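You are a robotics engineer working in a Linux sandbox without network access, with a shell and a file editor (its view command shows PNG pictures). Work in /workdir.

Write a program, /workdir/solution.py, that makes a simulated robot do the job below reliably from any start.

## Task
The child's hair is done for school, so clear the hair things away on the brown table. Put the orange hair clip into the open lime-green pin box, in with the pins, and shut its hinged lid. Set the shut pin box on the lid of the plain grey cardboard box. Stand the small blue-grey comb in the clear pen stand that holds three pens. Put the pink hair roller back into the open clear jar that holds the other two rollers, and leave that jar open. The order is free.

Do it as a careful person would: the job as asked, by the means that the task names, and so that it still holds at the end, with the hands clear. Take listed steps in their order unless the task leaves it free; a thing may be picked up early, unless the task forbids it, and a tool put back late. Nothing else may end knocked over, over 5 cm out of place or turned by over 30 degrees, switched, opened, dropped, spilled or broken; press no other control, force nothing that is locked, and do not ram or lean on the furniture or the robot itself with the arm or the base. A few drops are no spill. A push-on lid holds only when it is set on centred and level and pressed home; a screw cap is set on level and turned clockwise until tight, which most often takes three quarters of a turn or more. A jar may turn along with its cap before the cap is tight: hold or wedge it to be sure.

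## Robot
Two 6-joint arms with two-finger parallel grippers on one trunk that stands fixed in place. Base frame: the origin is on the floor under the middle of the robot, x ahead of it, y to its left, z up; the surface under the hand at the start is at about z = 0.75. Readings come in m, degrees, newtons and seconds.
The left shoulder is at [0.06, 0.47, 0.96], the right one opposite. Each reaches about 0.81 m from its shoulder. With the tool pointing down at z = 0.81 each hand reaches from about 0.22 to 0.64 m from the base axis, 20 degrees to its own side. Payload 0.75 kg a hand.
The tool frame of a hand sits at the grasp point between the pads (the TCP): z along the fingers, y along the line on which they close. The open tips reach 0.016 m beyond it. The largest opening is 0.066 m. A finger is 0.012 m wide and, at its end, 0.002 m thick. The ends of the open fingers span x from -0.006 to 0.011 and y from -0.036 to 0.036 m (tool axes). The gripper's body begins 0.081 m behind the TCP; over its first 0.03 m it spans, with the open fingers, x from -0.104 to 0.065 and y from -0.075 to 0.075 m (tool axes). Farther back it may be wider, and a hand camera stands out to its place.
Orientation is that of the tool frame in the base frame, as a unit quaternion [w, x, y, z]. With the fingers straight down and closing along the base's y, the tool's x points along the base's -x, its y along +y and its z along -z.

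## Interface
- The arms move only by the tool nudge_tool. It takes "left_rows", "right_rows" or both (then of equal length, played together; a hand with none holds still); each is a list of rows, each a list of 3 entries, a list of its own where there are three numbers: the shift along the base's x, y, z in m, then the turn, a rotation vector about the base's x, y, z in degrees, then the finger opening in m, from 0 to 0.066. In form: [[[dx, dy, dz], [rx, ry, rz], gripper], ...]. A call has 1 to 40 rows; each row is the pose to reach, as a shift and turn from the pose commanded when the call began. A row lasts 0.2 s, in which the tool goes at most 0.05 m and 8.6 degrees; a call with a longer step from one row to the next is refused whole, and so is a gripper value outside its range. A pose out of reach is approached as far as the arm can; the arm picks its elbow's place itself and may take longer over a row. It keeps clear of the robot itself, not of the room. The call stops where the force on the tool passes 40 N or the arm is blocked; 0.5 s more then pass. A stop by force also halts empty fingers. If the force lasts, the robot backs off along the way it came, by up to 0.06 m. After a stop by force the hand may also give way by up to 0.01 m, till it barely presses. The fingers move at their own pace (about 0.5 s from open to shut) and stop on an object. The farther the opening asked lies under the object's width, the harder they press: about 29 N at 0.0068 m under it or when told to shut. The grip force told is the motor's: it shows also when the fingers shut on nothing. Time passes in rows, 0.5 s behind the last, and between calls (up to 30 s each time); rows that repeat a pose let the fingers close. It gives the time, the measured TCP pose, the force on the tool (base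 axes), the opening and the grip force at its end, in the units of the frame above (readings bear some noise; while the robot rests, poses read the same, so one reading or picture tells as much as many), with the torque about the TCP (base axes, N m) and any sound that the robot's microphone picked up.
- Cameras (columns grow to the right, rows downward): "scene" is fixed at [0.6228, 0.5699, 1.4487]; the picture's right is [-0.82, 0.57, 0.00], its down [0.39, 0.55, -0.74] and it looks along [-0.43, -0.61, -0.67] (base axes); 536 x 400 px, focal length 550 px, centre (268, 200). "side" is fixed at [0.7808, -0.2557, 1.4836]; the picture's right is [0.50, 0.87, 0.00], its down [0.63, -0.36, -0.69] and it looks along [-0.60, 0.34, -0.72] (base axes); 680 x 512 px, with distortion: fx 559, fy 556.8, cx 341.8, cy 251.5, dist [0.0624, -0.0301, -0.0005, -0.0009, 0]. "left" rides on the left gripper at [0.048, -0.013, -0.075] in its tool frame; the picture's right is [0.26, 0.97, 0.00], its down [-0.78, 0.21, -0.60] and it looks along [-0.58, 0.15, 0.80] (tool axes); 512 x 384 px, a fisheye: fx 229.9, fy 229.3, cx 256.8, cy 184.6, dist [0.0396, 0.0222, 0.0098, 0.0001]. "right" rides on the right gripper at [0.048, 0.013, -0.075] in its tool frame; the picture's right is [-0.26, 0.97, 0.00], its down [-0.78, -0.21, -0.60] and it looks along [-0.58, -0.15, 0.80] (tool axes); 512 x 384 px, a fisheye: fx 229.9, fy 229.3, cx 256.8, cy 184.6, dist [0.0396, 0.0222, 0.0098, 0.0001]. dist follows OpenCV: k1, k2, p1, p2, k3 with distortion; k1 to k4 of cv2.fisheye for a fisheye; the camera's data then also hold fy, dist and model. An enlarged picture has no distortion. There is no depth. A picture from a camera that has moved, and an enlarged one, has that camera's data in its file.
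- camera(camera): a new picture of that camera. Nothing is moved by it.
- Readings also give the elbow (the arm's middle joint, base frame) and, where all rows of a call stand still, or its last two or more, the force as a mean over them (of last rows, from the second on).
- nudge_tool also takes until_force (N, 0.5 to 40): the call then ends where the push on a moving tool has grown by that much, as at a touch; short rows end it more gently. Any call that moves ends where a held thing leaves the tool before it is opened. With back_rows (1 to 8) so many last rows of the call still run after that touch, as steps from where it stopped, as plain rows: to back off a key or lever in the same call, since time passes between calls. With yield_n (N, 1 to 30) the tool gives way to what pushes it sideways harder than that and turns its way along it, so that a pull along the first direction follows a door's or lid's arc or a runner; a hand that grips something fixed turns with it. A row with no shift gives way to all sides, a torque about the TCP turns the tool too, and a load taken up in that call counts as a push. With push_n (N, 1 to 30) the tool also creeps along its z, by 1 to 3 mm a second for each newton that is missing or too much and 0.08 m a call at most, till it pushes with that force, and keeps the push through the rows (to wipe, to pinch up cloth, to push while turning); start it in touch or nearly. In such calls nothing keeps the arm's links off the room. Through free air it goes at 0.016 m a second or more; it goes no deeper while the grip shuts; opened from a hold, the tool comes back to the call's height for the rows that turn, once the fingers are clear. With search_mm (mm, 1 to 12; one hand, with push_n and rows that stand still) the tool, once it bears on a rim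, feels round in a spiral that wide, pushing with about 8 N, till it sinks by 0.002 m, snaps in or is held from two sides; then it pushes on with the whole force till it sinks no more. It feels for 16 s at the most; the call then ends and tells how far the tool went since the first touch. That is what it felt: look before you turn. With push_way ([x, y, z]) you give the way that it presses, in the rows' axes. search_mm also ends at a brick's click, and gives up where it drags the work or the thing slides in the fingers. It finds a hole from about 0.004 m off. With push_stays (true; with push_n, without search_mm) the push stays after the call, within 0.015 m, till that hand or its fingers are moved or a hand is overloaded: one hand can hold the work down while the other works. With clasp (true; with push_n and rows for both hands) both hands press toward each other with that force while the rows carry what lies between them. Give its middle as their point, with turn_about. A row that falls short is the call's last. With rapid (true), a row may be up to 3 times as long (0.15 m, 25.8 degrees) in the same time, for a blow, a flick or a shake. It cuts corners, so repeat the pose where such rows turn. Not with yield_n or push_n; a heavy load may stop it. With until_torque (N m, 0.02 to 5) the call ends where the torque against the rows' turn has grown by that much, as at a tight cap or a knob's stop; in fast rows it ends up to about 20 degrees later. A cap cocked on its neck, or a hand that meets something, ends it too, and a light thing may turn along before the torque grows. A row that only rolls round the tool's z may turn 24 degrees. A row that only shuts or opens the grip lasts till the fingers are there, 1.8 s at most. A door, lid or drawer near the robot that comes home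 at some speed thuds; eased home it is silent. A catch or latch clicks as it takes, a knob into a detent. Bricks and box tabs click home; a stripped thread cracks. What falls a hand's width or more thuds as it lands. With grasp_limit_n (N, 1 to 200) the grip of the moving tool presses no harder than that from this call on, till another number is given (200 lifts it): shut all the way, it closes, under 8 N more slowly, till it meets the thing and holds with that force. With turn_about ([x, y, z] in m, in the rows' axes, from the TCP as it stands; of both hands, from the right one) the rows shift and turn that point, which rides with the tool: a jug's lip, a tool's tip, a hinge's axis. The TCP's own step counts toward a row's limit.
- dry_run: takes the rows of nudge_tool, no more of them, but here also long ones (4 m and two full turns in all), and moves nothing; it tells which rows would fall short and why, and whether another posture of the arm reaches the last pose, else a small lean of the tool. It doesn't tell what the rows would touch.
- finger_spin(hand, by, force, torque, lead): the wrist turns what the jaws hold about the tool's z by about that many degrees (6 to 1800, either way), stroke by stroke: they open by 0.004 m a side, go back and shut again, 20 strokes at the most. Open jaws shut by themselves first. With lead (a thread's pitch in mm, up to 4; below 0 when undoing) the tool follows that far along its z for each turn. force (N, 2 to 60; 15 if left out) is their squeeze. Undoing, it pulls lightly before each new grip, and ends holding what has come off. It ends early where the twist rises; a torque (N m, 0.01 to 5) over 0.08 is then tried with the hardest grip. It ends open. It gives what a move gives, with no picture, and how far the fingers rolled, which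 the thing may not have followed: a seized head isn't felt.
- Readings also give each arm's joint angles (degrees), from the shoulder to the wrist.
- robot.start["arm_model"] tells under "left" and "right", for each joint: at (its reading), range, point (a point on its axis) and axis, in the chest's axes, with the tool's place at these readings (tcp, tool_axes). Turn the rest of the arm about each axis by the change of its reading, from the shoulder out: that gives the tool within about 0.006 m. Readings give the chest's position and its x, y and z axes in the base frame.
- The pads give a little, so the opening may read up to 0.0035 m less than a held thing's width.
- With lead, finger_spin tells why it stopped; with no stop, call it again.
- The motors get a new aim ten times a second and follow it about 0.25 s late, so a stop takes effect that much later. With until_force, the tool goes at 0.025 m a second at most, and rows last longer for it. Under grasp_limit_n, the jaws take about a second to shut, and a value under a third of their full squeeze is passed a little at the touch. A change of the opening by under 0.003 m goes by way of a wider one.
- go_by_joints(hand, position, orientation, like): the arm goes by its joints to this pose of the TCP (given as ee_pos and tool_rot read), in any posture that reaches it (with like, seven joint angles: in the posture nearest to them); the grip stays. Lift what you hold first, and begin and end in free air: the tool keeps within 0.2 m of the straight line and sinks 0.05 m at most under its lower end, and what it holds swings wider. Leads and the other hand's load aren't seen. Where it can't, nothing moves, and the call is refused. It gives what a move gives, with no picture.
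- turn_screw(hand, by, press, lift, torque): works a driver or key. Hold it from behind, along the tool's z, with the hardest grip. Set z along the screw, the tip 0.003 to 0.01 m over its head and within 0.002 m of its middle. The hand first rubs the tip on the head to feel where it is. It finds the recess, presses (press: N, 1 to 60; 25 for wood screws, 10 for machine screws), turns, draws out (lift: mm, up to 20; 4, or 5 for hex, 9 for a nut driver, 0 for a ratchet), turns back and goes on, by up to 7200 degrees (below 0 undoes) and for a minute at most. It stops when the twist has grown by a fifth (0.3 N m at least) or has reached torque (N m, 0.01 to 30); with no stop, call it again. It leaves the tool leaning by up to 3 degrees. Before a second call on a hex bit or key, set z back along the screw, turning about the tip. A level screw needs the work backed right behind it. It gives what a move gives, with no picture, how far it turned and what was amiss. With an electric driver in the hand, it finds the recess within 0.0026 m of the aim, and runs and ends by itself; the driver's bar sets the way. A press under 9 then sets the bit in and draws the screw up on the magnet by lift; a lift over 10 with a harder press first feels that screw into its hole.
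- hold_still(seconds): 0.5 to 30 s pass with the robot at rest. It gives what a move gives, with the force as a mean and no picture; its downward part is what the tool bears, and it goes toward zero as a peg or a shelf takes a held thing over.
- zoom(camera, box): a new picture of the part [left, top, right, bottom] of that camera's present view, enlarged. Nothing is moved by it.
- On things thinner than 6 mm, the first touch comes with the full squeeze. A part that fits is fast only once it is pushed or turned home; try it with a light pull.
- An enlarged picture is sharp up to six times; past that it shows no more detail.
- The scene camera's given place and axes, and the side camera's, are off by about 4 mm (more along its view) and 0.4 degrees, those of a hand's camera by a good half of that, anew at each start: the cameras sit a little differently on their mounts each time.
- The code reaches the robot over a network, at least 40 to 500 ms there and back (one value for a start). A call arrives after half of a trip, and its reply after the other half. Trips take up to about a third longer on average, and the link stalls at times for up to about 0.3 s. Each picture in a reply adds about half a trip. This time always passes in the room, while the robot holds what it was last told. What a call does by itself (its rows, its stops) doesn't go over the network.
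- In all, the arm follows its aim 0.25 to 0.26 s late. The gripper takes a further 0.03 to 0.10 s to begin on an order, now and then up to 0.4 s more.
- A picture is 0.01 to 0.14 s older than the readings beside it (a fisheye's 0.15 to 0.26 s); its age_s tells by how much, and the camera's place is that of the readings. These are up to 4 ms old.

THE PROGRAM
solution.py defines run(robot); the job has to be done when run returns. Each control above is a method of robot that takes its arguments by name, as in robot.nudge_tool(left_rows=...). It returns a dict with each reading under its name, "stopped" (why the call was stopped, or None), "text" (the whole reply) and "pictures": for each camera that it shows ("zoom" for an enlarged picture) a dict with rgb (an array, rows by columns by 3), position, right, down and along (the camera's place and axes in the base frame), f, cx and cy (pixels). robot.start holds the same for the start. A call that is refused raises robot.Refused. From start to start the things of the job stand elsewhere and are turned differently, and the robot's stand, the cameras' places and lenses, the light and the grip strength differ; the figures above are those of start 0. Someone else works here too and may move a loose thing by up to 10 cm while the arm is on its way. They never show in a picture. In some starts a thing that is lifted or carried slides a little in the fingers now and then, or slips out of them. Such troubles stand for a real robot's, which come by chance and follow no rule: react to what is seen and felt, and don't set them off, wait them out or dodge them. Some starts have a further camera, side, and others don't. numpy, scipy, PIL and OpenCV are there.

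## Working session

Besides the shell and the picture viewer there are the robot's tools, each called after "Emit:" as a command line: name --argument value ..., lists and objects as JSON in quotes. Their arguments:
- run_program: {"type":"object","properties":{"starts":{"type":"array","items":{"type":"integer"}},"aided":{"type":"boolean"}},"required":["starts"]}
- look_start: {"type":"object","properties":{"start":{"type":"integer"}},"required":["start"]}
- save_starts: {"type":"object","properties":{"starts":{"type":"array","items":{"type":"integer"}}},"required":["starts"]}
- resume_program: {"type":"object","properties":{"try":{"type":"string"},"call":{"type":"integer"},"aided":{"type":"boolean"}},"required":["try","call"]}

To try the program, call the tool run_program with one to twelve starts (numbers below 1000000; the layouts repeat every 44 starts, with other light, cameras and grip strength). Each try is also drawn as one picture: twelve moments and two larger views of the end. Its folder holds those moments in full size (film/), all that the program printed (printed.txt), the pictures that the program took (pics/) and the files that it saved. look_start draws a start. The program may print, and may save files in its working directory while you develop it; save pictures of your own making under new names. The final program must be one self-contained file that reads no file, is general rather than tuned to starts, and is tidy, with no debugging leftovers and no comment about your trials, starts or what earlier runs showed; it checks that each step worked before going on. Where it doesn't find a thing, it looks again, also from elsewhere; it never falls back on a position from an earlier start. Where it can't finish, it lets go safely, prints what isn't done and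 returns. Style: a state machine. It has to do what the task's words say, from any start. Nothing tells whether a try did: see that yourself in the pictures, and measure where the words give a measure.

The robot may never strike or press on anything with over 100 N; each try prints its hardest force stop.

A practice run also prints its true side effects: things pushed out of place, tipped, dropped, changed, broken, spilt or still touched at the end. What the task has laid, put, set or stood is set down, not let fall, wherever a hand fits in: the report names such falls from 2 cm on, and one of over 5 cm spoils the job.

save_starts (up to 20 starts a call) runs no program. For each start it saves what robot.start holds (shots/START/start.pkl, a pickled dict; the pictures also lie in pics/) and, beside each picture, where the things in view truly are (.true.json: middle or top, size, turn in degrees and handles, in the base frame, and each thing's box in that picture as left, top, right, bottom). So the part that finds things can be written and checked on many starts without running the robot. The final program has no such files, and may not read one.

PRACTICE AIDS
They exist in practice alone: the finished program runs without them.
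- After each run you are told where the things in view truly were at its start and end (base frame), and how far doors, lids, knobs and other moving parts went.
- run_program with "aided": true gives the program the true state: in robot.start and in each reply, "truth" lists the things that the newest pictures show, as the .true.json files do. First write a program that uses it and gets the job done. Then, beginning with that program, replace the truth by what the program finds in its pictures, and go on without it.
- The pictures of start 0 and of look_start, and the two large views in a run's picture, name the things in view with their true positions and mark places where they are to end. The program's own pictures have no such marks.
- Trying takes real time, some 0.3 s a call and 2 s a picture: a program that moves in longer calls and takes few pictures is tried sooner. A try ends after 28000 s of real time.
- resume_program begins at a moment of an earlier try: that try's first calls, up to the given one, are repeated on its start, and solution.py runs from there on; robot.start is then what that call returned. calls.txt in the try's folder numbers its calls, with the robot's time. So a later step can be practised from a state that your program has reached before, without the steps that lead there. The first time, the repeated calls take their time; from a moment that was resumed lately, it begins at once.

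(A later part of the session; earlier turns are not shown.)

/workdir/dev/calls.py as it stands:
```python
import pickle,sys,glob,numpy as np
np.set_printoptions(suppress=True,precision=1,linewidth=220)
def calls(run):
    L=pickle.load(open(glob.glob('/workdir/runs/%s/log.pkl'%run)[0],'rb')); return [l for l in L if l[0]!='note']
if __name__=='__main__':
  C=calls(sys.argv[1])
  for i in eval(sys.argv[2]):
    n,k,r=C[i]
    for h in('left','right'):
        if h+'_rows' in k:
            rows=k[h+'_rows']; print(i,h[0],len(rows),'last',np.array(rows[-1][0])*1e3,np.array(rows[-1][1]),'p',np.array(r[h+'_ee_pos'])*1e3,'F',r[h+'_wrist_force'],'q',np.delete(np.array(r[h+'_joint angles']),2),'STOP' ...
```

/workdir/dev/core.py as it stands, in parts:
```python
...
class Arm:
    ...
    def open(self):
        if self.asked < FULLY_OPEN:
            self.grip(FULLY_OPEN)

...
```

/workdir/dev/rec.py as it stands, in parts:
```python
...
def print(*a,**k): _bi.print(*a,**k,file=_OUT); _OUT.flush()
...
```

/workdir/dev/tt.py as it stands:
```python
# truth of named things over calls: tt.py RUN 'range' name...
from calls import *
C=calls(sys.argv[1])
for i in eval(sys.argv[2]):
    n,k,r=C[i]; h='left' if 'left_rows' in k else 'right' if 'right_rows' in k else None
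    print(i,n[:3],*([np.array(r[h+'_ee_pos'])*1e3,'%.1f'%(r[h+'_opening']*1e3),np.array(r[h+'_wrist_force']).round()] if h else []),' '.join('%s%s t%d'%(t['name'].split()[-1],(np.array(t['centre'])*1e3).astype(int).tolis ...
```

Emit:
run_program --starts '[118,119,120,121,122,123,124,125]' --aided true

```text
start 118: the program ran to its end; ended at 548 s after 272 calls; force stops 0; side effects: none; picture: runs/045_start118/film.png
truly, at the start (base frame, m): orange hair clip middle [0.514, -0.185, 0.751], turned -101.0 degrees; pin box middle [0.578, -0.092, 0.76], turned 131.0 degrees; pin box lid middle [0.548, -0.117, 0.799], turned to 101.1 degrees (shut 0.0, open 115.0); gift box lid middle [0.566, 0.127, 0.811], turned -45.0 degrees; fine comb middle [0.248, 0.036, 0.751], turned -45.0 degrees; pen stand middle [0.346, 0.177, 0.788], turned -45.0 degrees; hair roller middle [0.521, -0.06, 0.78], turned -30.0 degrees; roller jar middle [0.424, 0.071, 0.794], turned -45.0 degrees; pen middle [0.36, 0.153, 0.811], turned -46.0 degrees; pen middle [0.337, 0.176, 0.812], turned -42.0 degrees; pen middle [0.345, 0.192, 0.808], turned -44.0 degrees; hair roller middle [0.409, 0.075, 0.784], turned -100.0 degrees; hair roller middle [0.435, 0.081, 0.784], turned -100.0 degrees; orange hair clip jaw middle [0.514, -0.187, 0.758], turned to -0.0 degrees (shut 0.0, open 26.0); charging plug middle [0.409, 0.261, 0.753], turned -174.0 degrees; gift box middle [0.566, 0.127, 0.779], turned -45.0 degrees
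truly, at the end (base frame, m): orange hair clip middle [0.569, 0.126, 0.82], turned -14.0 degrees; pin box middle [0.569, 0.124, 0.823], turned -149.0 degrees; pin box lid middle [0.568, 0.125, 0.837], turned to -0.0 degrees (shut 0.0, open 115.0); gift box lid middle [0.566, 0.127, 0.811], turned -45.0 degrees; fine comb middle [0.34, 0.16, 0.801], turned -47.0 degrees; pen stand middle [0.346, 0.176, 0.788], turned -45.0 degrees; hair roller middle [0.43, 0.058, 0.784], turned -15.0 degrees; roller jar middle [0.425, 0.071, 0.794], turned -44.0 degrees; folded notice middle [0.269, 0.401, 0.765], its own corners [[0.234, 0.317, 0.75], [0.26, 0.32, 0.807], [0.244, 0.479, 0.807], [0.218, 0.476, 0.75]], 53% lying open; phone middle [0.384, 0.388, 0.754], turned -174.0 degrees; pen middle [0.345, 0.192, 0.808], turned -45.0 degrees; pen middle [0.337, 0.176, 0.813], turned -41.0 degrees; charging plug middle [0.409, 0.261, 0.753], turned -174.0 degrees; pen middle [0.36, 0.152, 0.812], turned -51.0 degrees; radio tuning knob middle [0.627, 0.407, 0.777], turned to 0.0 degrees (shut 0.0, open 270.0); trinket box lid middle [0.692, 0.5, 0.904], turned to -0.0 degrees (shut 0.0, open 105.0)
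truly, parts that move: pin box lid turns from 0 (shut) to 115 (open) degrees: 101.1 at the start, -0 to 105.8 on the way, -0 at the end; orange hair clip jaw turns from 0 (shut) to 26 (open) degrees: -0 at the start, -0 to -0 on the way, -0 at the end; trinket box lid turns from 0 (shut) to 105 (open) degrees: -0 at the start, -0 to -0 on the way, -0 at the end; radio tuning knob turns from 0 (shut) to 270 (open) degrees: 0 at the start, 0 to 0 on the way, 0 at the end; card wallet flap turns from 0 (shut) to 170 (open) degrees: -0 at the start, -0 to -0 on the way, -0 at the end

start 119: the program ran to its end; ended at 1104 s after 560 calls; force stops 0; side effects: jar tipped; roller tipped; roller tipped; jar was pushed out of place; picture: runs/045_start119/film.png
truly, at the start (base frame, m): orange hair clip middle [0.569, -0.183, 0.751], turned -113.0 degrees; pin box middle [0.51, -0.067, 0.76], turned 68.0 degrees; pin box lid middle [0.474, -0.052, 0.799], turned to 101.1 degrees (shut 0.0, open 115.0); gift box lid middle [0.601, 0.163, 0.811], turned -45.0 degrees; fine comb middle [0.284, 0.071, 0.751], turned -45.0 degrees; pen stand middle [0.382, 0.212, 0.788], turned -45.0 degrees; hair roller middle [0.41, 0.017, 0.78], turned 160.0 degrees; roller jar middle [0.46, 0.106, 0.794], turned -45.0 degrees; pen middle [0.373, 0.211, 0.812], turned -42.0 degrees; pen middle [0.396, 0.188, 0.811], turned -46.0 degrees; pen middle [0.381, 0.228, 0.808], turned -44.0 degrees; hair roller middle [0.445, 0.11, 0.784], turned -100.0 degrees; hair roller middle [0.471, 0.117, 0.784], turned -100.0 degrees; charging plug middle [0.445, 0.296, 0.753], turned -174.0 degrees; folded notice middle [0.304, 0.436, 0.765], its own corners [[0.27, 0.352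, 0.75], [0.295, 0.355, 0.807], [0.279, 0.514, 0.807], [0.253, 0.511, 0.75]], 53% lying open; hair pin middle [0.498, -0.062, 0.755], turned 73.0 degrees
truly, at the end (base frame, m): orange hair clip middle [0.611, 0.163, 0.82], turned -30.0 degrees; pin box middle [0.609, 0.158, 0.823], turned 123.0 degrees; pin box lid middle [0.61, 0.158, 0.837], turned to -0.0 degrees (shut 0.0, open 115.0); gift box lid middle [0.602, 0.163, 0.811], turned -45.0 degrees; fine comb middle [0.284, 0.071, 0.751], turned -45.0 degrees; pen stand middle [0.382, 0.212, 0.788], turned -45.0 degrees; hair roller middle [0.538, 0.05, 0.765], turned -93.0 degrees; roller jar middle [0.549, 0.056, 0.782], turned -94.0 degrees; folded notice middle [0.304, 0.436, 0.765], its own corners [[0.27, 0.352, 0.75], [0.295, 0.355, 0.807], [0.279, 0.514, 0.807], [0.253, 0.511, 0.75]], 53% lying open; phone middle [0.419, 0.423, 0.754], turned -174.0 degrees; pen middle [0.381, 0.228, 0.808], turned -44.0 degrees; pen middle [0.373, 0.211, 0.812], turned -42.0 degrees; charging plug middle [0.445, 0.296, 0.753], turned -174.0 degrees; pen middle [0.396, 0.188, 0.811], turned -46.0 degrees; radio tuning knob middle [0.662, 0.443, 0.777], turned to 0.0 degrees (shut 0.0, open 270.0); charging cable middle [0.654, 0.338, 0.762]
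truly, parts that move: pin box lid turns from 0 (shut) to 115 (open) degrees: 101.1 at the start, -0 to 101.1 on the way, -0 at the end; orange hair clip jaw turns from 0 (shut) to 26 (open) degrees: -0 at the start, -0 to -0 on the way, -0 at the end; radio tuning knob turns from 0 (shut) to 270 (open) degrees: 0 at the start, 0 to 0 on the way, 0 at the end

start 120: the program ran to its end; ended at 589 s after 304 calls; force stops 0; side effects: none; picture: runs/045_start120/film.png
truly, at the start (base frame, m): orange hair clip middle [0.555, -0.239, 0.751], turned -153.0 degrees; pin box middle [0.592, -0.169, 0.76], turned -42.0 degrees; pin box lid middle [0.618, -0.14, 0.799], turned to 101.1 degrees (shut 0.0, open 115.0); gift box lid middle [0.636, 0.128, 0.811], turned -45.0 degrees; fine comb middle [0.319, 0.036, 0.751], turned -45.0 degrees; pen stand middle [0.417, 0.177, 0.788], turned -45.0 degrees; hair roller middle [0.511, -0.027, 0.78], turned 112.0 degrees; roller jar middle [0.495, 0.071, 0.794], turned -45.0 degrees; pen middle [0.408, 0.176, 0.812], turned -42.0 degrees; pen middle [0.431, 0.153, 0.811], turned -46.0 degrees; pen middle [0.416, 0.193, 0.808], turned -44.0 degrees; hair roller middle [0.48, 0.075, 0.784], turned -99.0 degrees; hair roller middle [0.506, 0.082, 0.784], turned -99.0 degrees; charging plug middle [0.48, 0.261, 0.753], turned -174.0 degrees; folded notice middle [0.339, 0.401, 0.765], its own corners [[0.305, 0.317, 0.75], [0.331, 0.32, 0.807], [0.314, 0.479, 0.807], [0.288, 0.476, 0.75]], 53% lying open; orange hair clip jaw middle [0.553, -0.241, 0.758], turned to -0.0 degrees (shut 0.0, open 26.0)
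truly, at the end (base frame, m): orange hair clip middle [0.639, 0.124, 0.82], turned -155.0 degrees; pin box middle [0.636, 0.126, 0.823], turned -31.0 degrees; pin box lid middle [0.635, 0.126, 0.837], turned to -0.0 degrees (shut 0.0, open 115.0); gift box lid middle [0.637, 0.127, 0.811], turned -45.0 degrees; fine comb middle [0.409, 0.163, 0.801], turned -43.0 degrees; pen stand middle [0.417, 0.177, 0.788], turned -45.0 degrees; hair roller middle [0.498, 0.056, 0.784], turned 97.0 degrees; roller jar middle [0.496, 0.071, 0.794], turned -45.0 degrees; folded notice middle [0.339, 0.401, 0.765], its own corners [[0.305, 0.317, 0.75], [0.331, 0.32, 0.807], [0.314, 0.479, 0.807], [0.288, 0.476, 0.75]], 53% lying open; phone middle [0.455, 0.388, 0.754], turned -174.0 degrees; pen middle [0.416, 0.193, 0.808], turned -44.0 degrees; pen middle [0.409, 0.177, 0.813], turned -40.0 degrees; charging plug middle [0.48, 0.261, 0.753], turned -174.0 degrees; pen middle [0.431, 0.153, 0.811], turned -46.0 degrees
truly, parts that move: pin box lid turns from 0 (shut) to 115 (open) degrees: 101.1 at the start, 0 to 101.4 on the way, -0 at the end; orange hair clip jaw turns from 0 (shut) to 26 (open) degrees: -0 at the start, -0 to -0 on the way, -0 at the end; right wardrobe door turns from 0 (shut) to 88 (open) degrees: 0 at the start, 0 to 0 on the way, 0 at the end

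start 121: the program ran to its end; ended at 622 s after 272 calls; force stops 0; side effects: none; picture: runs/045_start121/film.png
truly, at the start (base frame, m): orange hair clip middle [0.532, -0.16, 0.751], turned -175.0 degrees; pin box middle [0.568, -0.073, 0.76], turned 149.0 degrees; pin box lid middle [0.548, -0.106, 0.799], turned to 101.1 degrees (shut 0.0, open 115.0); gift box lid middle [0.566, 0.128, 0.811], turned -45.0 degrees; fine comb middle [0.248, 0.036, 0.751], turned -45.0 degrees; pen stand middle [0.346, 0.177, 0.788], turned -45.0 degrees; hair roller middle [0.457, -0.124, 0.78], turned -41.0 degrees; roller jar middle [0.424, 0.071, 0.794], turned -45.0 degrees; pen middle [0.36, 0.153, 0.811], turned -46.0 degrees; pen middle [0.337, 0.176, 0.812], turned -42.0 degrees; pen middle [0.345, 0.193, 0.808], turned -44.0 degrees; hair roller middle [0.409, 0.075, 0.784], turned -99.0 degrees; hair roller middle [0.435, 0.082, 0.784], turned -99.0 degrees; charging plug middle [0.409, 0.261, 0.753], turned -174.0 degrees; gift box middle [0.566, 0.128, 0.779], turned -45.0 degrees; orange hair clip jaw middle [0.529, -0.16, 0.758], turned to -0.0 degrees (shut 0.0, open 26.0)
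truly, at the end (base frame, m): orange hair clip middle [0.569, 0.126, 0.82], turned -107.0 degrees; pin box middle [0.568, 0.125, 0.823], turned -61.0 degrees; pin box lid middle [0.567, 0.125, 0.837], turned to -0.0 degrees (shut 0.0, open 115.0); gift box lid middle [0.566, 0.127, 0.811], turned -45.0 degrees; fine comb middle [0.339, 0.162, 0.801], turned -44.0 degrees; pen stand middle [0.346, 0.177, 0.788], turned -45.0 degrees; hair roller middle [0.428, 0.057, 0.784], turned -40.0 degrees; roller jar middle [0.424, 0.071, 0.794], turned -45.0 degrees; folded notice middle [0.269, 0.401, 0.765], its own corners [[0.234, 0.317, 0.75], [0.26, 0.32, 0.807], [0.243, 0.479, 0.807], [0.218, 0.476, 0.75]], 53% lying open; phone middle [0.384, 0.388, 0.754], turned -174.0 degrees; pen middle [0.345, 0.192, 0.808], turned -44.0 degrees; charging plug middle [0.409, 0.261, 0.753], turned -174.0 degrees; pen middle [0.338, 0.177, 0.813], turned -41.0 degrees; pen middle [0.361, 0.153, 0.812], turned -48.0 degrees; radio tuning knob middle [0.627, 0.407, 0.777], turned to 0.0 degrees (shut 0.0, open 270.0); card wallet flap middle [0.691, 0.436, 0.869], turned to -0.0 degrees (shut 0.0, open 170.0)
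truly, parts that move: pin box lid turns from 0 (shut) to 115 (open) degrees: 101.1 at the start, 0 to 108.2 on the way, -0 at the end; orange hair clip jaw turns from 0 (shut) to 26 (open) degrees: -0 at the start, -0 to -0 on the way, -0 at the end; radio tuning knob turns from 0 (shut) to 270 (open) degrees: 0 at the start, 0 to 0 on the way, 0 at the end; card wallet flap turns from 0 (shut) to 170 (open) degrees: -0 at the start, -0 to -0 on the way, -0 at the end; trinket box lid turns from 0 (shut) to 105 (open) degrees: -0 at the start, -0 to -0 on the way, -0 at the end

start 122: the program ran to its end; ended at 598 s after 317 calls; force stops 0; side effects: none; picture: runs/045_start122/film.png
truly, at the start (base frame, m): orange hair clip middle [0.592, -0.275, 0.751], turned 160.0 degrees; pin box middle [0.487, -0.017, 0.76], turned 152.0 degrees; pin box lid middle [0.468, -0.052, 0.799], turned to 101.1 degrees (shut 0.0, open 115.0); gift box lid middle [0.566, 0.127, 0.811], turned -45.0 degrees; fine comb middle [0.248, 0.036, 0.751], turned -45.0 degrees; pen stand middle [0.346, 0.177, 0.788], turned -45.0 degrees; hair roller middle [0.434, -0.088, 0.78], turned 100.0 degrees; roller jar middle [0.424, 0.071, 0.794], turned -45.0 degrees; pen middle [0.337, 0.176, 0.812], turned -42.0 degrees; pen middle [0.36, 0.153, 0.811], turned -46.0 degrees; pen middle [0.345, 0.192, 0.808], turned -44.0 degrees; hair roller middle [0.409, 0.075, 0.784], turned -100.0 degrees; hair roller middle [0.435, 0.081, 0.784], turned -100.0 degrees; charging plug middle [0.409, 0.261, 0.753], turned -174.0 degrees; hair pin middle [0.494, -0.004, 0.755], turned 147.0 degrees; gift box middle [0.566, 0.127, 0.779], turned -45.0 degrees
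truly, at the end (base frame, m): orange hair clip middle [0.57, 0.123, 0.82], turned -166.0 degrees; pin box middle [0.568, 0.125, 0.823], turned -165.0 degrees; pin box lid middle [0.568, 0.125, 0.837], turned to -0.0 degrees (shut 0.0, open 115.0); gift box lid middle [0.566, 0.127, 0.811], turned -45.0 degrees; fine comb middle [0.339, 0.162, 0.801], turned -46.0 degrees; pen stand middle [0.346, 0.177, 0.788], turned -45.0 degrees; hair roller middle [0.429, 0.058, 0.784], turned 120.0 degrees; roller jar middle [0.425, 0.072, 0.794], turned -44.0 degrees; folded notice middle [0.269, 0.401, 0.765], its own corners [[0.234, 0.317, 0.75], [0.26, 0.32, 0.807], [0.244, 0.479, 0.807], [0.218, 0.476, 0.75]], 53% lying open; phone middle [0.384, 0.388, 0.754], turned -174.0 degrees; pen middle [0.345, 0.192, 0.808], turned -44.0 degrees; charging plug middle [0.409, 0.261, 0.753], turned -174.0 degrees; pen middle [0.338, 0.177, 0.813], turned -40.0 degrees; pen middle [0.36, 0.153, 0.812], turned -51.0 degrees; radio tuning knob middle [0.627, 0.407, 0.777], turned to 0.0 degrees (shut 0.0, open 270.0); trinket box lid middle [0.692, 0.5, 0.904], turned to -0.0 degrees (shut 0.0, open 105.0)
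truly, parts that move: pin box lid turns from 0 (shut) to 115 (open) degrees: 101.1 at the start, -0 to 107.3 on the way, -0 at the end; radio tuning knob turns from 0 (shut) to 270 (open) degrees: 0 at the start, 0 to 0 on the way, 0 at the end; trinket box lid turns from 0 (shut) to 105 (open) degrees: -0 at the start, -0 to -0 on the way, -0 at the end; orange hair clip jaw turns from 0 (shut) to 26 (open) degrees: -0 at the start, -0 to 0.6 on the way, -0 at the end; card wallet flap turns from 0 (shut) to 170 (open) degrees: -0 at the start, -0 to -0 on the way, -0 at the end

start 123: the program ran to its end; ended at 607 s after 323 calls; force stops 0; side effects: none; picture: runs/045_start123/film.png
truly, at the start (base frame, m): orange hair clip middle [0.665, -0.155, 0.751], turned 157.0 degrees; pin box middle [0.495, -0.003, 0.76], turned -75.0 degrees; pin box lid middle [0.533, 0.008, 0.799], turned to 101.1 degrees (shut 0.0, open 115.0); gift box lid middle [0.566, 0.198, 0.811], turned -45.0 degrees; fine comb middle [0.248, 0.107, 0.751], turned -45.0 degrees; pen stand middle [0.346, 0.248, 0.788], turned -45.0 degrees; hair roller middle [0.358, -0.006, 0.78], turned -61.0 degrees; roller jar middle [0.424, 0.142, 0.794], turned -45.0 degrees; pen middle [0.36, 0.224, 0.811], turned -46.0 degrees; pen middle [0.337, 0.247, 0.812], turned -42.0 degrees; pen middle [0.345, 0.263, 0.808], turned -44.0 degrees; hair roller middle [0.409, 0.146, 0.784], turned -99.0 degrees; hair roller middle [0.435, 0.152, 0.784], turned -99.0 degrees; charging plug middle [0.409, 0.331, 0.753], turned -174.0 degrees; gift box middle [0.566, 0.198, 0.779], turned -45.0 degrees; hair pin middle [0.48, -0.006, 0.755], turned -80.0 degrees
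truly, at the end (base frame, m): orange hair clip middle [0.565, 0.198, 0.82], turned -108.0 degrees; pin box middle [0.567, 0.199, 0.823], turned -60.0 degrees; pin box lid middle [0.567, 0.198, 0.837], turned to -0.0 degrees (shut 0.0, open 115.0); gift box lid middle [0.566, 0.198, 0.811], turned -45.0 degrees; fine comb middle [0.339, 0.233, 0.801], turned -44.0 degrees; pen stand middle [0.346, 0.248, 0.788], turned -45.0 degrees; hair roller middle [0.43, 0.129, 0.784], turned -60.0 degrees; roller jar middle [0.426, 0.141, 0.794], turned -44.0 degrees; folded notice middle [0.268, 0.472, 0.765], its own corners [[0.234, 0.388, 0.75], [0.26, 0.39, 0.807], [0.243, 0.55, 0.807], [0.218, 0.547, 0.75]], 53% lying open; phone middle [0.384, 0.458, 0.754], turned -174.0 degrees; pen middle [0.345, 0.263, 0.808], turned -44.0 degrees; pen middle [0.338, 0.247, 0.812], turned -39.0 degrees; charging plug middle [0.409, 0.331, 0.753], turned -174.0 degrees; pen middle [0.36, 0.224, 0.811], turned -46.0 degrees; hair roller middle [0.41, 0.146, 0.784], turned -99.0 degrees; hair roller middle [0.436, 0.152, 0.784], turned -99.0 degrees
truly, parts that move: pin box lid turns from 0 (shut) to 115 (open) degrees: 101.1 at the start, 0 to 101.3 on the way, -0 at the end; orange hair clip jaw turns from 0 (shut) to 26 (open) degrees: -0 at the start, -0 to -0 on the way, -0 at the end

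start 124: the program ran to its end; ended at 526 s after 272 calls; force stops 0; side effects: none; picture: runs/045_start124/film.png
truly, at the start (base frame, m): orange hair clip middle [0.599, -0.199, 0.751], turned -159.0 degrees; pin box middle [0.522, -0.093, 0.76], turned 47.0 degrees; pin box lid middle [0.493, -0.066, 0.799], turned to 101.1 degrees (shut 0.0, open 115.0); gift box lid middle [0.566, 0.127, 0.811], turned -45.0 degrees; fine comb middle [0.248, 0.036, 0.751], turned -45.0 degrees; pen stand middle [0.346, 0.177, 0.788], turned -45.0 degrees; hair roller middle [0.46, -0.158, 0.78], turned -20.0 degrees; roller jar middle [0.424, 0.071, 0.794], turned -45.0 degrees; pen middle [0.36, 0.153, 0.811], turned -46.0 degrees; pen middle [0.337, 0.176, 0.812], turned -42.0 degrees; pen middle [0.345, 0.192, 0.808], turned -44.0 degrees; hair roller middle [0.409, 0.075, 0.784], turned -100.0 degrees; hair roller middle [0.435, 0.081, 0.784], turned -100.0 degrees; charging plug middle [0.409, 0.261, 0.753], turned -174.0 degrees; hair pin middle [0.512, -0.084, 0.755], turned 52.0 degrees; hair pin middle [0.522, -0.093, 0.755], turned 47.0 degrees
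truly, at the end (base frame, m): orange hair clip middle [0.571, 0.127, 0.82], turned 44.0 degrees; pin box middle [0.569, 0.128, 0.823], turned -165.0 degrees; pin box lid middle [0.569, 0.128, 0.837], turned to -0.0 degrees (shut 0.0, open 115.0); gift box lid middle [0.566, 0.127, 0.811], turned -45.0 degrees; fine comb middle [0.342, 0.16, 0.805], turned -45.0 degrees; pen stand middle [0.346, 0.177, 0.788], turned -45.0 degrees; hair roller middle [0.43, 0.06, 0.784], turned -19.0 degrees; roller jar middle [0.425, 0.071, 0.794], turned -44.0 degrees; folded notice middle [0.269, 0.401, 0.765], its own corners [[0.234, 0.317, 0.75], [0.26, 0.32, 0.807], [0.244, 0.479, 0.807], [0.218, 0.476, 0.75]], 53% lying open; phone middle [0.384, 0.388, 0.754], turned -174.0 degrees; pen middle [0.345, 0.192, 0.808], turned -44.0 degrees; charging plug middle [0.409, 0.261, 0.753], turned -174.0 degrees; pen middle [0.338, 0.176, 0.813], turned -41.0 degrees; pen middle [0.361, 0.153, 0.812], turned -47.0 degrees; trinket box lid middle [0.692, 0.5, 0.904], turned to -0.0 degrees (shut 0.0, open 105.0); radio tuning knob middle [0.627, 0.407, 0.777], turned to 0.0 degrees (shut 0.0, open 270.0)
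truly, parts that move: pin box lid turns from 0 (shut) to 115 (open) degrees: 101.1 at the start, 0 to 105.9 on the way, -0 at the end; orange hair clip jaw turns from 0 (shut) to 26 (open) degrees: -0 at the start, -0 to -0 on the way, -0 at the end; radio tuning knob turns from 0 (shut) to 270 (open) degrees: 0 at the start, 0 to 0 on the way, 0 at the end; trinket box lid turns from 0 (shut) to 105 (open) degrees: -0 at the start, -0 to -0 on the way, -0 at the end; card wallet flap turns from 0 (shut) to 170 (open) degrees: -0 at the start, -0 to -0 on the way, -0 at the end

start 125: the program ran to its end; ended at 409 s after 230 calls; force stops 0; side effects: none; picture: runs/045_start125/film.png
truly, at the start (base frame, m): orange hair clip middle [0.595, -0.244, 0.751], turned 124.0 degrees; pin box middle [0.536, -0.12, 0.76], turned -153.0 degrees; pin box lid middle [0.553, -0.155, 0.799], turned to 101.1 degrees (shut 0.0, open 115.0); gift box lid middle [0.601, 0.163, 0.811], turned -45.0 degrees; fine comb middle [0.284, 0.071, 0.751], turned -45.0 degrees; pen stand middle [0.382, 0.212, 0.788], turned -45.0 degrees; hair roller middle [0.378, -0.073, 0.78], turned 20.0 degrees; roller jar middle [0.46, 0.106, 0.794], turned -45.0 degrees; pen middle [0.373, 0.211, 0.812], turned -42.0 degrees; pen middle [0.396, 0.188, 0.811], turned -46.0 degrees; pen middle [0.381, 0.228, 0.808], turned -44.0 degrees; hair roller middle [0.445, 0.11, 0.784], turned -100.0 degrees; hair roller middle [0.471, 0.117, 0.784], turned -100.0 degrees; orange hair clip jaw middle [0.593, -0.242, 0.758], turned to -0.0 degrees (shut 0.0, open 26.0); charging plug middle [0.445, 0.296, 0.753], turned -174.0 degrees
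truly, at the end (base frame, m): orange hair clip middle [0.608, 0.162, 0.82], turned 146.0 degrees; pin box middle [0.606, 0.16, 0.823], turned -165.0 degrees; pin box lid middle [0.605, 0.16, 0.837], turned to -0.0 degrees (shut 0.0, open 115.0); gift box lid middle [0.601, 0.162, 0.811], turned -45.0 degrees; fine comb middle [0.374, 0.199, 0.801], turned -41.0 degrees; pen stand middle [0.382, 0.212, 0.788], turned -45.0 degrees; hair roller middle [0.463, 0.092, 0.784], turned 20.0 degrees; roller jar middle [0.463, 0.106, 0.794], turned -45.0 degrees; folded notice middle [0.304, 0.436, 0.765], its own corners [[0.27, 0.352, 0.75], [0.295, 0.355, 0.807], [0.279, 0.514, 0.807], [0.253, 0.511, 0.75]], 53% lying open; phone middle [0.419, 0.423, 0.754], turned -174.0 degrees; pen middle [0.381, 0.228, 0.808], turned -44.0 degrees; pen middle [0.374, 0.212, 0.813], turned -39.0 degrees; charging plug middle [0.445, 0.296, 0.753], turned -174.0 degrees; pen middle [0.396, 0.188, 0.811], turned -46.0 degrees
truly, parts that move: pin box lid turns from 0 (shut) to 115 (open) degrees: 101.1 at the start, -0 to 101.1 on the way, -0 at the end; orange hair clip jaw turns from 0 (shut) to 26 (open) degrees: -0 at the start, -0 to -0 on the way, -0 at the end
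```

```bash
cd /workdir/dev; cut -c1-210 ../runs/045_start119/out.txt | head -70
```

```text
== survey None call 0
  look 12 False 0.00
  follow stand #25  [0.9 0.2] -1.2° q0.32 
  rings 2 [ 13.9  10.9 -13.6   4. ]
   pin box (514,-54) 68° q0.45 | grey box (613,186) 45° q0.34 | jar (463,126) 0° q0.35 | stand (382,240) 46° q0.32 | comb (282,89) 46° q0.46 | clip (574,-171) 68° q0.66 | roller (413,31) 0° q0.30
== choose None call 25
  plan roller roller -> jar left 6.6 (413,31,52) tilt 24 az -90 cam up => (468,113,73) tilt 24 az -75 cam up
== pick roller call 25
  jump #28 [ 2.9 -6.3 -3.2] [-0.2 -0.2 -0.3] m0.74 elbow 77
  follow roller #28  [-2.6  2.9] 0.0° q0.40 
  follow roller #32  [0.2 0.1] 0.0° q0.35 
  lowered #35 err [-0.7  1.  -2.1] 0.3°
  grip #37 21.3 z 50.8
== deliver roller call 39
  hold #40  21.3 q 0.35 0.36 0.36 [ 1.  -0.2 -1.4] 0.2°
  placing jar (469,112,76) tilt 24 az -60 cam up rel [  5.2 -12.2  27. ] 0.0s
  jump #43 [0.4 1.5 5.3] [-0.3 -0.3 -0.1] m0.55 elbow 84
  hold #43  21.3 q 0.30 0.32 0.33 [ 1.4 -0.3 -2.2] 0.5°
  confirm jar True [ 2.8 -0.9] q0.33
  placing jar (471,111,76) tilt 24 az -60 cam up rel [  5.2 -12.2  27. ] 0.0s
  hold #45  21.3 q 0.30 0.31 0.32 [ 0.7  0.1 -1.5] -0.3°
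  confirm jar True [0.2 0.2] q0.28
  placing jar (472,112,76) tilt 24 az -60 cam up rel [  5.2 -12.2  27. ] 0.0s
  lowered #57 err [ 0.5 -0.6  2.3] 0.3°
   >> #58-59 roller jar [ 1. -3.  0.] yaw -45.0 -44.0 tilt 0
   >> #59-60 roller jar [ 0. -3. 39.] yaw -44.0 -45.0 tilt 1
   >> #60-61 roller jar [ 1. -1. 50.] yaw -45.0 -45.0 tilt 1
== verify roller call 61
   >> #61-62 roller jar [  87.  -42. -101.] yaw -45.0 -94.0 tilt 91
   >> #62-62 hair roller [ 1. 21.  5.] yaw -93.0 -93.0 tilt 91
   >> #62-62 hair roller [  9. -33.  14.] yaw -93.0 78.0 tilt 89
   ~~ 62 heard thud
   >> #62-63 hair roller [-10.  11. -20.] yaw 78.0 -93.0 tilt 90
   >> #63-63 hair roller [ 1. 21.  7.] yaw -93.0 -93.0 tilt 90
   >> #63-63 hair roller [  9. -33.  12.] yaw -93.0 79.0 tilt 88
   >> #63-64 hair roller [-10.  12. -19.] yaw 79.0 -93.0 tilt 90
   >> #64-64 hair roller [ 1. 21.  7.] yaw -93.0 -93.0 tilt 90
   >> #64-64 hair roller [  9. -33.  12.] yaw -93.0 79.0 tilt 88
   >> #64-65 hair roller [-10.  12. -19.] yaw 79.0 -93.0 tilt 90
   >> #65-65 hair roller [ 1. 21.  7.] yaw -93.0 -93.0 tilt 90
   >> #65-65 hair roller [  9. -33.  12.] yaw -93.0 79.0 tilt 88
   >> #65-66 hair roller [-10.  12. -19.] yaw 79.0 -93.0 tilt 90
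   >> #66-66 hair roller [ 1. 21.  7.] yaw -93.0 -93.0 tilt 90
   >> #66-66 hair roller [  9. -33.  12.] yaw -93.0 79.0 tilt 88
   >> #66-67 hair roller [-10.  12. -19.] yaw 79.0 -93.0 tilt 90
   >> #67-67 hair roller [ 1. 21.  7.] yaw -93.0 -93.0 tilt 90
   >> #67-67 hair roller [  9. -33.  12.] yaw -93.0 79.0 tilt 88
  look 67 True 0.47
  follow jar #67 LOST [0. 0.] 0.0° q0.28 
  rings 0 
  stowed roller False
Trouble: the roller is not seen in its place
== recover roller call 67
   >> #67-68 hair roller [-10.  12. -19.] yaw 79.0 -93.0 tilt 90
   >> #68-68 hair roller [ 1. 21.  7.] yaw -93.0 -93.0 tilt 90
   >> #68-68 hair roller [  9. -33.  12.] yaw -93.0 79.0 tilt 88
== survey roller call 68
   >> #68-69 hair roller [-10.  12. -19.] yaw 79.0 -93.0 tilt 90
   >> #71-71 hair roller [ 10. -12.  19.] yaw -93.0 79.0 tilt 88
   >> #71-72 hair roller [-10.  12. -19.] yaw 79.0 -93.0 tilt 90
   >> #72-72 hair roller [ 10. -12.  19.] yaw -93.0 79.0 tilt 88
   >> #72-73 hair roller [-10.  12. -19.] yaw 79.0 -93.0 tilt 90
  look 78 False 0.00
   >> #79-79 hair roller [ 1. 21.  7.] yaw -93.0 -93.0 tilt 90
   >> #79-79 hair roller [  9. -33.  12.] yaw -93.0 79.0 tilt 88
   >> #79-80 hair roller [-10.  12. -19.] yaw 79.0 -93.0 tilt 90
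   >> #80-80 hair roller [ 1. 21.  7.] yaw -93.0 -93.0 tilt 90
   >> #80-80 hair roller [  9. -33.  12.] yaw -93.0 79.0 tilt 88
   >> #80-81 hair roller [-10.  12. -19.] yaw 79.0 -93.0 tilt 90
   >> #81-81 hair roller [ 1. 21.  7.] yaw -93.0 -93.0 tilt 90
```

```bash
cd /workdir/dev && python3 calls.py 045_start119 'range(44,63)'; python3 tt.py 045_start119 'range(50,62)' 'roller jar' 'hair roller'; grep -v ">> #.*hair roller" ../runs/045_start119/out.txt | cut -c1-170 | sed -n '36,75p'
```

```text
44 l 1 last [ 6.7 -6.   2.2] [-0.7 -0.9  0.1] p [459.2  93.8 906. ] F [-11.7, 11.7, 1.3] q [ 41.4  27.3  84.2   7.3  45.5 155.4] 
46 l 1 last [-4.   6.3 21.4] [-0.8 -1.2 -0.3] p [457.2  97.2 911.7] F [15.5, -14.3, -1.9] q [ 41.3  26.1  85.2   7.4  45.5 154.6] 
47 l 6 last [ -2.1   2.5 -56.9] [2.  2.7 0.1] p [457.9 100.5 878.1] F [3.4, -3.4, 7.0] q [ 40.9  29.2  86.5   8.1  42.6 153.6] 
48 l 3 last [  3.7 -13.9  -0.4] [-0.9 -1.1 -0.2] p [457.9  92.  869.1] F [-12.4, 12.8, 0.6] q [ 41.6  30.9  85.6   8.2  41.7 154.1] 
49 l 3 last [ 4.2 -3.3 29.4] [-2.  -2.4 -0.1] p [461.6  89.5 877.9] F [-2.3, 2.6, -9.1] q [ 41.6  30.2  85.3   7.8  41.1 154.2] 
50 l 3 last [ -5.5   3.5 -30.9] [ 2.4  3.1 -0.3] p [458.6  90.6 870.5] F [-7.8, 7.7, 1.8] q [ 41.6  30.9  85.2   8.3  41.9 154.1] 
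51 l 2 last [ 2.1  0.3 23.5] [-1.5 -2.4 -0.1] p [459.5  90.2 876.2] F [15.0, -12.5, -2.1] q [ 41.6  30.3  85.3   8.1  41.7 153.6] 
52 l 2 last [ -2.2   2.8 -28.5] [1.7 2.4 0.7] p [459.   91.6 869.9] F [4.7, -3.2, 5.9] q [ 41.6  30.8  85.8   7.9  41.1 154.2] 
53 l 4 last [  1.5   1.5 -19.9] [-0.3  0.3 -0.1] p [460.7  91.7 848.9] F [0.4, -1.9, 4.6] q [ 41.4  33.   86.3   8.8  38.7 153.4] 
54 l 2 last [ -3.5  -1.7 -10.9] [-0.2 -0.3 -0.7] p [458.9  91.9 838.7] F [4.9, -2.8, 6.3] q [ 41.3  33.6  87.7  10.1  36.3 151.9] 
55 l 2 last [ 0.2  0.3 -8.7] [ 0.5 -0.2 -0. ] p [458.9  92.1 830. ] F [4.5, -3.7, 4.8] q [ 41.4  34.5  87.8   9.9  35.5 151.7] 
56 l 1 last [-0.5 -0.8 -3.8] [-0.1  0.1 -0.1] p [458.9  91.4 828.6] F [2.6, -1.1, 7.3] q [ 41.5  34.6  87.9   9.9  35.  151.7] 
57 l 1 last [ 3.2 -2.7  1.9] [-0.4 -0.4 -0. ] p [459.   91.2 828.4] F [-11.1, 11.9, 7.7] q [ 41.5  34.7  87.9   9.8  34.9 151.9] 
58 l 1 last [ 0.3 -0.6  2.3] [-0.2 -0.2  0.3] p [459.5  89.8 828.3] F [-14.3, 12.8, 3.7] q [ 41.6  34.8  87.6   9.6  34.9 152.2] 
59 l 3 last [0. 0. 0.] [0 0 0] p [460.2  89.5 829. ] F [-9.9, 11.4, 4.4] q [ 41.6  34.9  87.4   9.4  35.  152.5] 
60 l 11 last [ 3.5 -3.2 66.5] [-1.4 -2.1  0.4] p [460.   87.3 868.2] F [-2.0, 3.4, -9.3] q [ 41.9  31.3  85.2   7.8  40.6 154.4] 
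61 l 5 last [-1.1  1.2 49.2] [ 0.  -0.2  0.4] p [461.9  86.9 918.4] F [-2.5, 1.6, -10.4] q [ 41.9  27.7  81.1   6.3  48.2 156.4] 
62 l 24 last [-10.9   8.4 -22. ] [ 34.2  -7.9 -95.7] p [452.2  94.5 918.7] F [-8.1, 7.1, -0.1] q [45.1 40.8 55.  -3.6 83.3 65. ] 
50 nud [458.6  90.6 870.5] 21.3 [-8.  8.  2.] roller[466,91,847]t1jar[461,104,794]t0roller[472,115,784]t0roller[446,108,784]t0 []
51 nud [459.5  90.2 876.2] 21.3 [ 15. -12.  -2.] roller[467,90,852]t0jar[461,104,794]t0roller[472,115,784]t0roller[446,108,784]t0 
52 nud [459.   91.6 869.9] 21.3 [ 5. -3.  6.] roller[466,92,846]t0jar[461,104,794]t0roller[472,115,784]t0roller[446,108,784]t0 
53 nud [460.7  91.7 848.9] 21.3 [ 0. -2.  5.] roller[468,92,825]t0jar[461,104,794]t0roller[472,115,784]t0roller[446,108,784]t0 
54 nud [458.9  91.9 838.7] 21.3 [ 5. -3.  6.] roller[467,92,815]t0jar[461,104,794]t0roller[472,115,784]t0roller[446,108,784]t0 
55 nud [458.9  92.1 830. ] 21.3 [ 4. -4.  5.] roller[467,93,806]t0jar[461,104,794]t0roller[472,115,784]t0roller[446,108,784]t0 
56 nud [458.9  91.4 828.6] 21.3 [ 3. -1.  7.] roller[467,92,805]t0jar[461,104,794]t0roller[472,115,784]t0roller[446,108,784]t0 
57 nud [459.   91.2 828.4] 21.3 [-11.  12.   8.] roller[467,92,805]t0jar[461,104,794]t0roller[472,114,784]t0roller[446,108,784]t0 
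58 nud [459.5  89.8 828.3] 21.3 [-14.  13.   4.] roller[468,91,804]t0jar[461,104,795]t0roller[472,114,784]t0roller[446,108,784]t0 
59 nud [460.2  89.5 829. ] 23.4 [-10.  11.   4.] roller[468,91,784]t0jar[461,103,794]t0roller[472,114,784]t0roller[446,107,784]t0 
60 nud [460.   87.3 868.2] 23.8 [-2.  3. -9.] roller[468,87,823]t1jar[461,100,833]t1roller[472,110,823]t1roller[446,104,822]t1 
61 nud [461.9  86.9 918.4] 23.8 [ -2.   2. -10.] roller[469,86,873]t1jar[462,99,883]t1roller[473,109,873]t1roller[447,103,873]t1 
== recover roller call 67
== survey roller call 68
  look 78 False 0.00
  follow pin box #86  [ 0.7 -0.1] -0.6° q0.45 lid 102.6
  follow grey box #86  [-0.3  0.7] -0.0° q0.35 
  follow jar #86 LOST [0. 0.] 0.0° q0.28 
  follow stand #86  [ 2.3 -2.3] -1.5° q0.33 
  follow comb #86  [-0.3  0.3] 0.5° q0.41 
  follow clip #86  [-0.2  0.6] 0.7° q0.63 
   pin box (515,-54) 68° q0.45 | grey box (613,187) 45° q0.35 | stand (385,238) 45° q0.33 | comb (281,89) 47° q0.41 | clip (574,-170) 68° q0.63
== choose roller call 86
  plan comb comb -> stand left 3.0 (307,117,0) tilt 5 az -133 cam dn => (382,222,107) tilt 75 az 45 cam up
== pick comb call 86
  jump #90 [  0.4 -10.1  -6.8] [-0.4 -0.3  0.4] m0.69 elbow 93
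  follow comb #90  [-0.4  1.1] -2.1° q0.29 
  follow comb #94  [-0.6  0.3] -0.2° q0.31 
  touch #97 True z 7.8 F 22.7
  lowered #97 err [0.6 0.1 7.3] 0.4°
Trouble: the fingers don't get down to the comb
== recover comb call 97
== survey comb call 98
  look 109 False 0.00
  follow pin box #118  [-0.3  1.1] 0.3° q0.46 lid 102.0
  follow grey box #118  [-0.1 -0.6] -0.1° q0.35 
  follow stand #118  [-3.2  1.5] 1.4° q0.33 
  follow comb #118  [ 0.5 -1.7] 1.8° q0.48 
  follow clip #118  [-0.1 -0.6] -0.7° q0.64 
   pin box (514,-53) 68° q0.46 | grey box (612,186) 45° q0.35 | stand (381,239) 46° q0.33 | comb (281,89) 46° q0.48 | clip (574,-171) 68° q0.64 | roller (329,390) 93° q0.
== choose comb call 118
  plan comb comb -> stand left 3.0 (307,116,0) tilt 5 az -134 cam dn => (379,224,107) tilt 75 az 46 cam up
== pick comb call 118
  jump #122 [ 0.8 -7.8 -3.7] [-0.4 -0.3  0.4] m0.68 elbow 93
  follow comb #122  [0.4 1.6] -1.3° q0.29 
  follow comb #126  [-0.3 -0. ] 0.5° q0.33 
  touch #129 True z 7.7 F 21.1
  lowered #129 err [ 1.9 -0.   7.2] 0.3°
Trouble: the fingers don't get down to the comb
== recover comb call 129
== survey comb call 130
  look 141 False 0.00
```

```bash
cd /workdir/dev && sed -n '/def locate(self, view, spread)/,$p' ../src/20_view.py; cat calls.py | head -30; sed -n 1,200p rec.py; cat > /tmp/q.py <<'E'
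import sys; sys.path.insert(0,'/workdir/dev')
from calls import *
import re
NM={'pin box':'pin box','grey box':'gift box lid','jar':'roller jar','stand':'pen stand','comb':'fine comb','clip':'orange hair clip'}
for d in sorted(glob.glob('/workdir/runs/03[4-9]*')+glob.glob('/workdir/runs/04[2-5]*')):
    try: C=calls(d.split('/')[-1])
    except Exception as e: continue
    l=next(l for l in open(d+'/out.txt') if l.count('|')>3)
    T={t['name']:np.array(t['centre'][:2])*1e3 for t in C[0][2]['truth']}
    A=[];B=[]
    for n,x,y in re.findall(r'([a-z ]+) \((-?\d+),(-?\d+)\)',l):
        n=n.strip()
        if n in NM and NM[n] in T: A.append(T[NM[n]]);B.append([float(x),float(y)])
    A=np.array(A);B=np.array(B); a=A-A.mean(0); b=B-B.mean(0)
    p=C[0][2]['pictures']['scene']
    print(d[14:],'scale %.1f%%'%(100*(np.sqrt((b**2).sum()/(a**2).sum())-1)),(B-A).mean(0).round(),np.round(p['position'],2),'elev %.0f'%np.degrees(np.arcsin(-p['along'][2])),'f',round(p['f']),'side' in C[0][2]['pictures'])
E
python3 /tmp/q.py | sort -k3 -g | awk 'NR<=6 || NR>=58'
```

```text
    def locate(self, view, spread):
        """The camera's true pose and its covariance, or None where the grain doesn't match."""
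        texture = self._texture(view)
        best = (None, None, 0.45)
        for widen in (1.5, 2.5, 4):
            floor = np.diag([0.001 ** 2] * 3 + [(0.3 * RAD) ** 2] * 3)
            found = self._align(view.at(self._search(view, texture, widen * (spread + floor))), texture)
            if found[2] > best[2]:
                best = found
            if best[2] > 0.6:
                break
        return None if best[0] is None else best[:2]


import pickle,sys,glob,numpy as np
np.set_printoptions(suppress=True,precision=1,linewidth=220)
def calls(run):
    L=pickle.load(open(glob.glob('/workdir/runs/%s/log.pkl'%run)[0],'rb')); return [l for l in L if l[0]!='note']
if __name__=='__main__':
  C=calls(sys.argv[1])
  for i in eval(sys.argv[2]):
    n,k,r=C[i]
    for h in('left','right'):
        if h+'_rows' in k:
            rows=k[h+'_rows']; print(i,h[0],len(rows),'last',np.array(rows[-1][0])*1e3,np.array(rows[-1][1]),'p',np.array(r[h+'_ee_pos'])*1e3,'F',r[h+'_wrist_force'],'q',np.delete(np.array(r[h+'_joint angles']),2),'STOP' if r['stopped'] else '')
# development only: records every call, keeps prints out of the tool's reply
import pickle as _pk, time as _time, traceback as _tb, builtins as _bi
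_OUT=open('out.txt','w')
def print(*a,**k): _bi.print(*a,**k,file=_OUT); _OUT.flush()
np.set_printoptions(suppress=True,precision=1,linewidth=200)
LOG=[]
def _pack(r):
    r=dict(r); r['pictures']={c:{**p,'rgb':cv2.imencode('.png',p['rgb'])[1]} for c,p in (r.get('pictures') or {}).items()}
    return r
class Rec:
    def __init__(s,robot): s._r=robot; s.start=robot.start; s.Refused=robot.Refused; s.n=0; s.truth=robot.start.get('truth'); LOG.append(('start',{},_pack(robot.start)))
    seen={}
    def watch(s,T):
        job=JOB and JOB[0]; busy={'roller':'hair roller','comb':'fine comb','clip':'orange hair clip','pin box':'pin box'}.get(job and job.held and job.name)
        for t in T:
            n,c=t['name'],np.array(t['centre'])*1e3
            if n in('pin box lid','orange hair clip jaw','hair pin','pen') or n==busy or (busy=='pin box' and 'clip' in n): s.seen.pop(n,None); continue
            if n=='hair roller':
                if t['foot_top_z'][0]>0.752 and t['tilt']<45: continue
            if n in s.seen and sum(u['name']==n for u in T)<(4 if n=='hair roller' else 2):
                c0,t0,k=s.seen[n]
                if 2.5<norm(c-c0)<(110 if n in('fine comb','orange hair clip','pin box','hair roller','roller jar','pen stand','gift box lid') else 30) or abs(t.get('tilt',0)-t0.get('tilt',0))>8: print('   >> #%d-%d'%(k,s.n),n,c-c0,'yaw',t0.get('yaw'),t.get('yaw'),'tilt',t.get('tilt'))
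                elif norm(c-c0)<=2.5: c=c0
            s.seen[n]=(c,t,s.n)
    def __getattr__(s,name):
        def call(**k):
            r=getattr(s._r,name)(**k); s.n+=1; LOG.append((name,k,_pack(r))); s.truth=r.get('truth') or s.truth
            if r.get('stopped'): print('   !! stopped',s.n,r['stopped'][:75],'e%.0f'%r['left_joint angles' if 'left_rows' in k else 'right_joint angles'][3])
            s.watch(r.get('truth') or [])
            for key in r:
                if 'sound' in key or 'hear' in key: print('   ~~',s.n,key,r[key])
                if 'out of reach' in key: print('   !! short',s.n,r[key])
            return r
        return call
def note(tag,**k): LOG.append(('note',tag,copy.deepcopy(k)))
_inner=run
def run(robot):
    t0=_time.time()
    try: _inner(Rec(robot))
    except BaseException: print(_tb.format_exc()); _bi.print('CRASH',_tb.format_exc().splitlines()[-1])
    finally:
        print('real %.0f s, cpu %.0f s, calls %d'%(_time.time()-t0,_time.process_time(),sum(l[0]!='note' for l in LOG)))
        _pk.dump(LOG,open('log.pkl','wb'))
034_start36 scale -1.6% [ 5. -8.] [ 0.7 -0.7  1.4] elev 34 f 452 True
034_start26 scale -1.5% [-1. -6.] [ 0.6 -0.5  1.5] elev 50 f 531 True
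035_start23 scale -1.5% [ 9. -2.] [1.  0.2 1.4] elev 40 f 483 True
035_start40 scale -1.5% [  6. -12.] [ 0.5 -0.5  1.5] elev 45 f 540 True
035_start39 scale -1.3% [2. 0.] [ 0.9 -0.2  1.5] elev 45 f 465 True
044_start113 scale -1.3% [ 8. -5.] [ 0.8 -0.6  1.5] elev 42 f 435 True
035_start41 scale 0.4% [-3. -1.] [ 1.1 -0.6  1.5] elev 37 f 417 True
036_start28 scale 0.4% [-5.  2.] [ 1.  -0.5  1.6] elev 44 f 431 True
042_start91 scale 0.4% [ 1. -0.] [0.5 0.6 1.6] elev 47 f 550 True
044_start115 scale 0.4% [-4.  3.] [1.  0.1 1.5] elev 42 f 471 True
045_start118 scale 0.4% [0. 5.] [0.9 0.1 1.6] elev 54 f 550 True
045_start122 scale 0.4% [-2. -1.] [0.8 0.4 1.6] elev 47 f 449 True
034_start31 scale 0.5% [-6.  5.] [ 0.7 -0.6  1.4] elev 41 f 453 True
042_start90 scale 0.8% [-9.  8.] [ 0.8 -0.2  1.6] elev 53 f 543 True
045_start119 scale 3.8% [ 4. 19.] [ 0.5 -1.   1.4] elev 27 f 550 True
```

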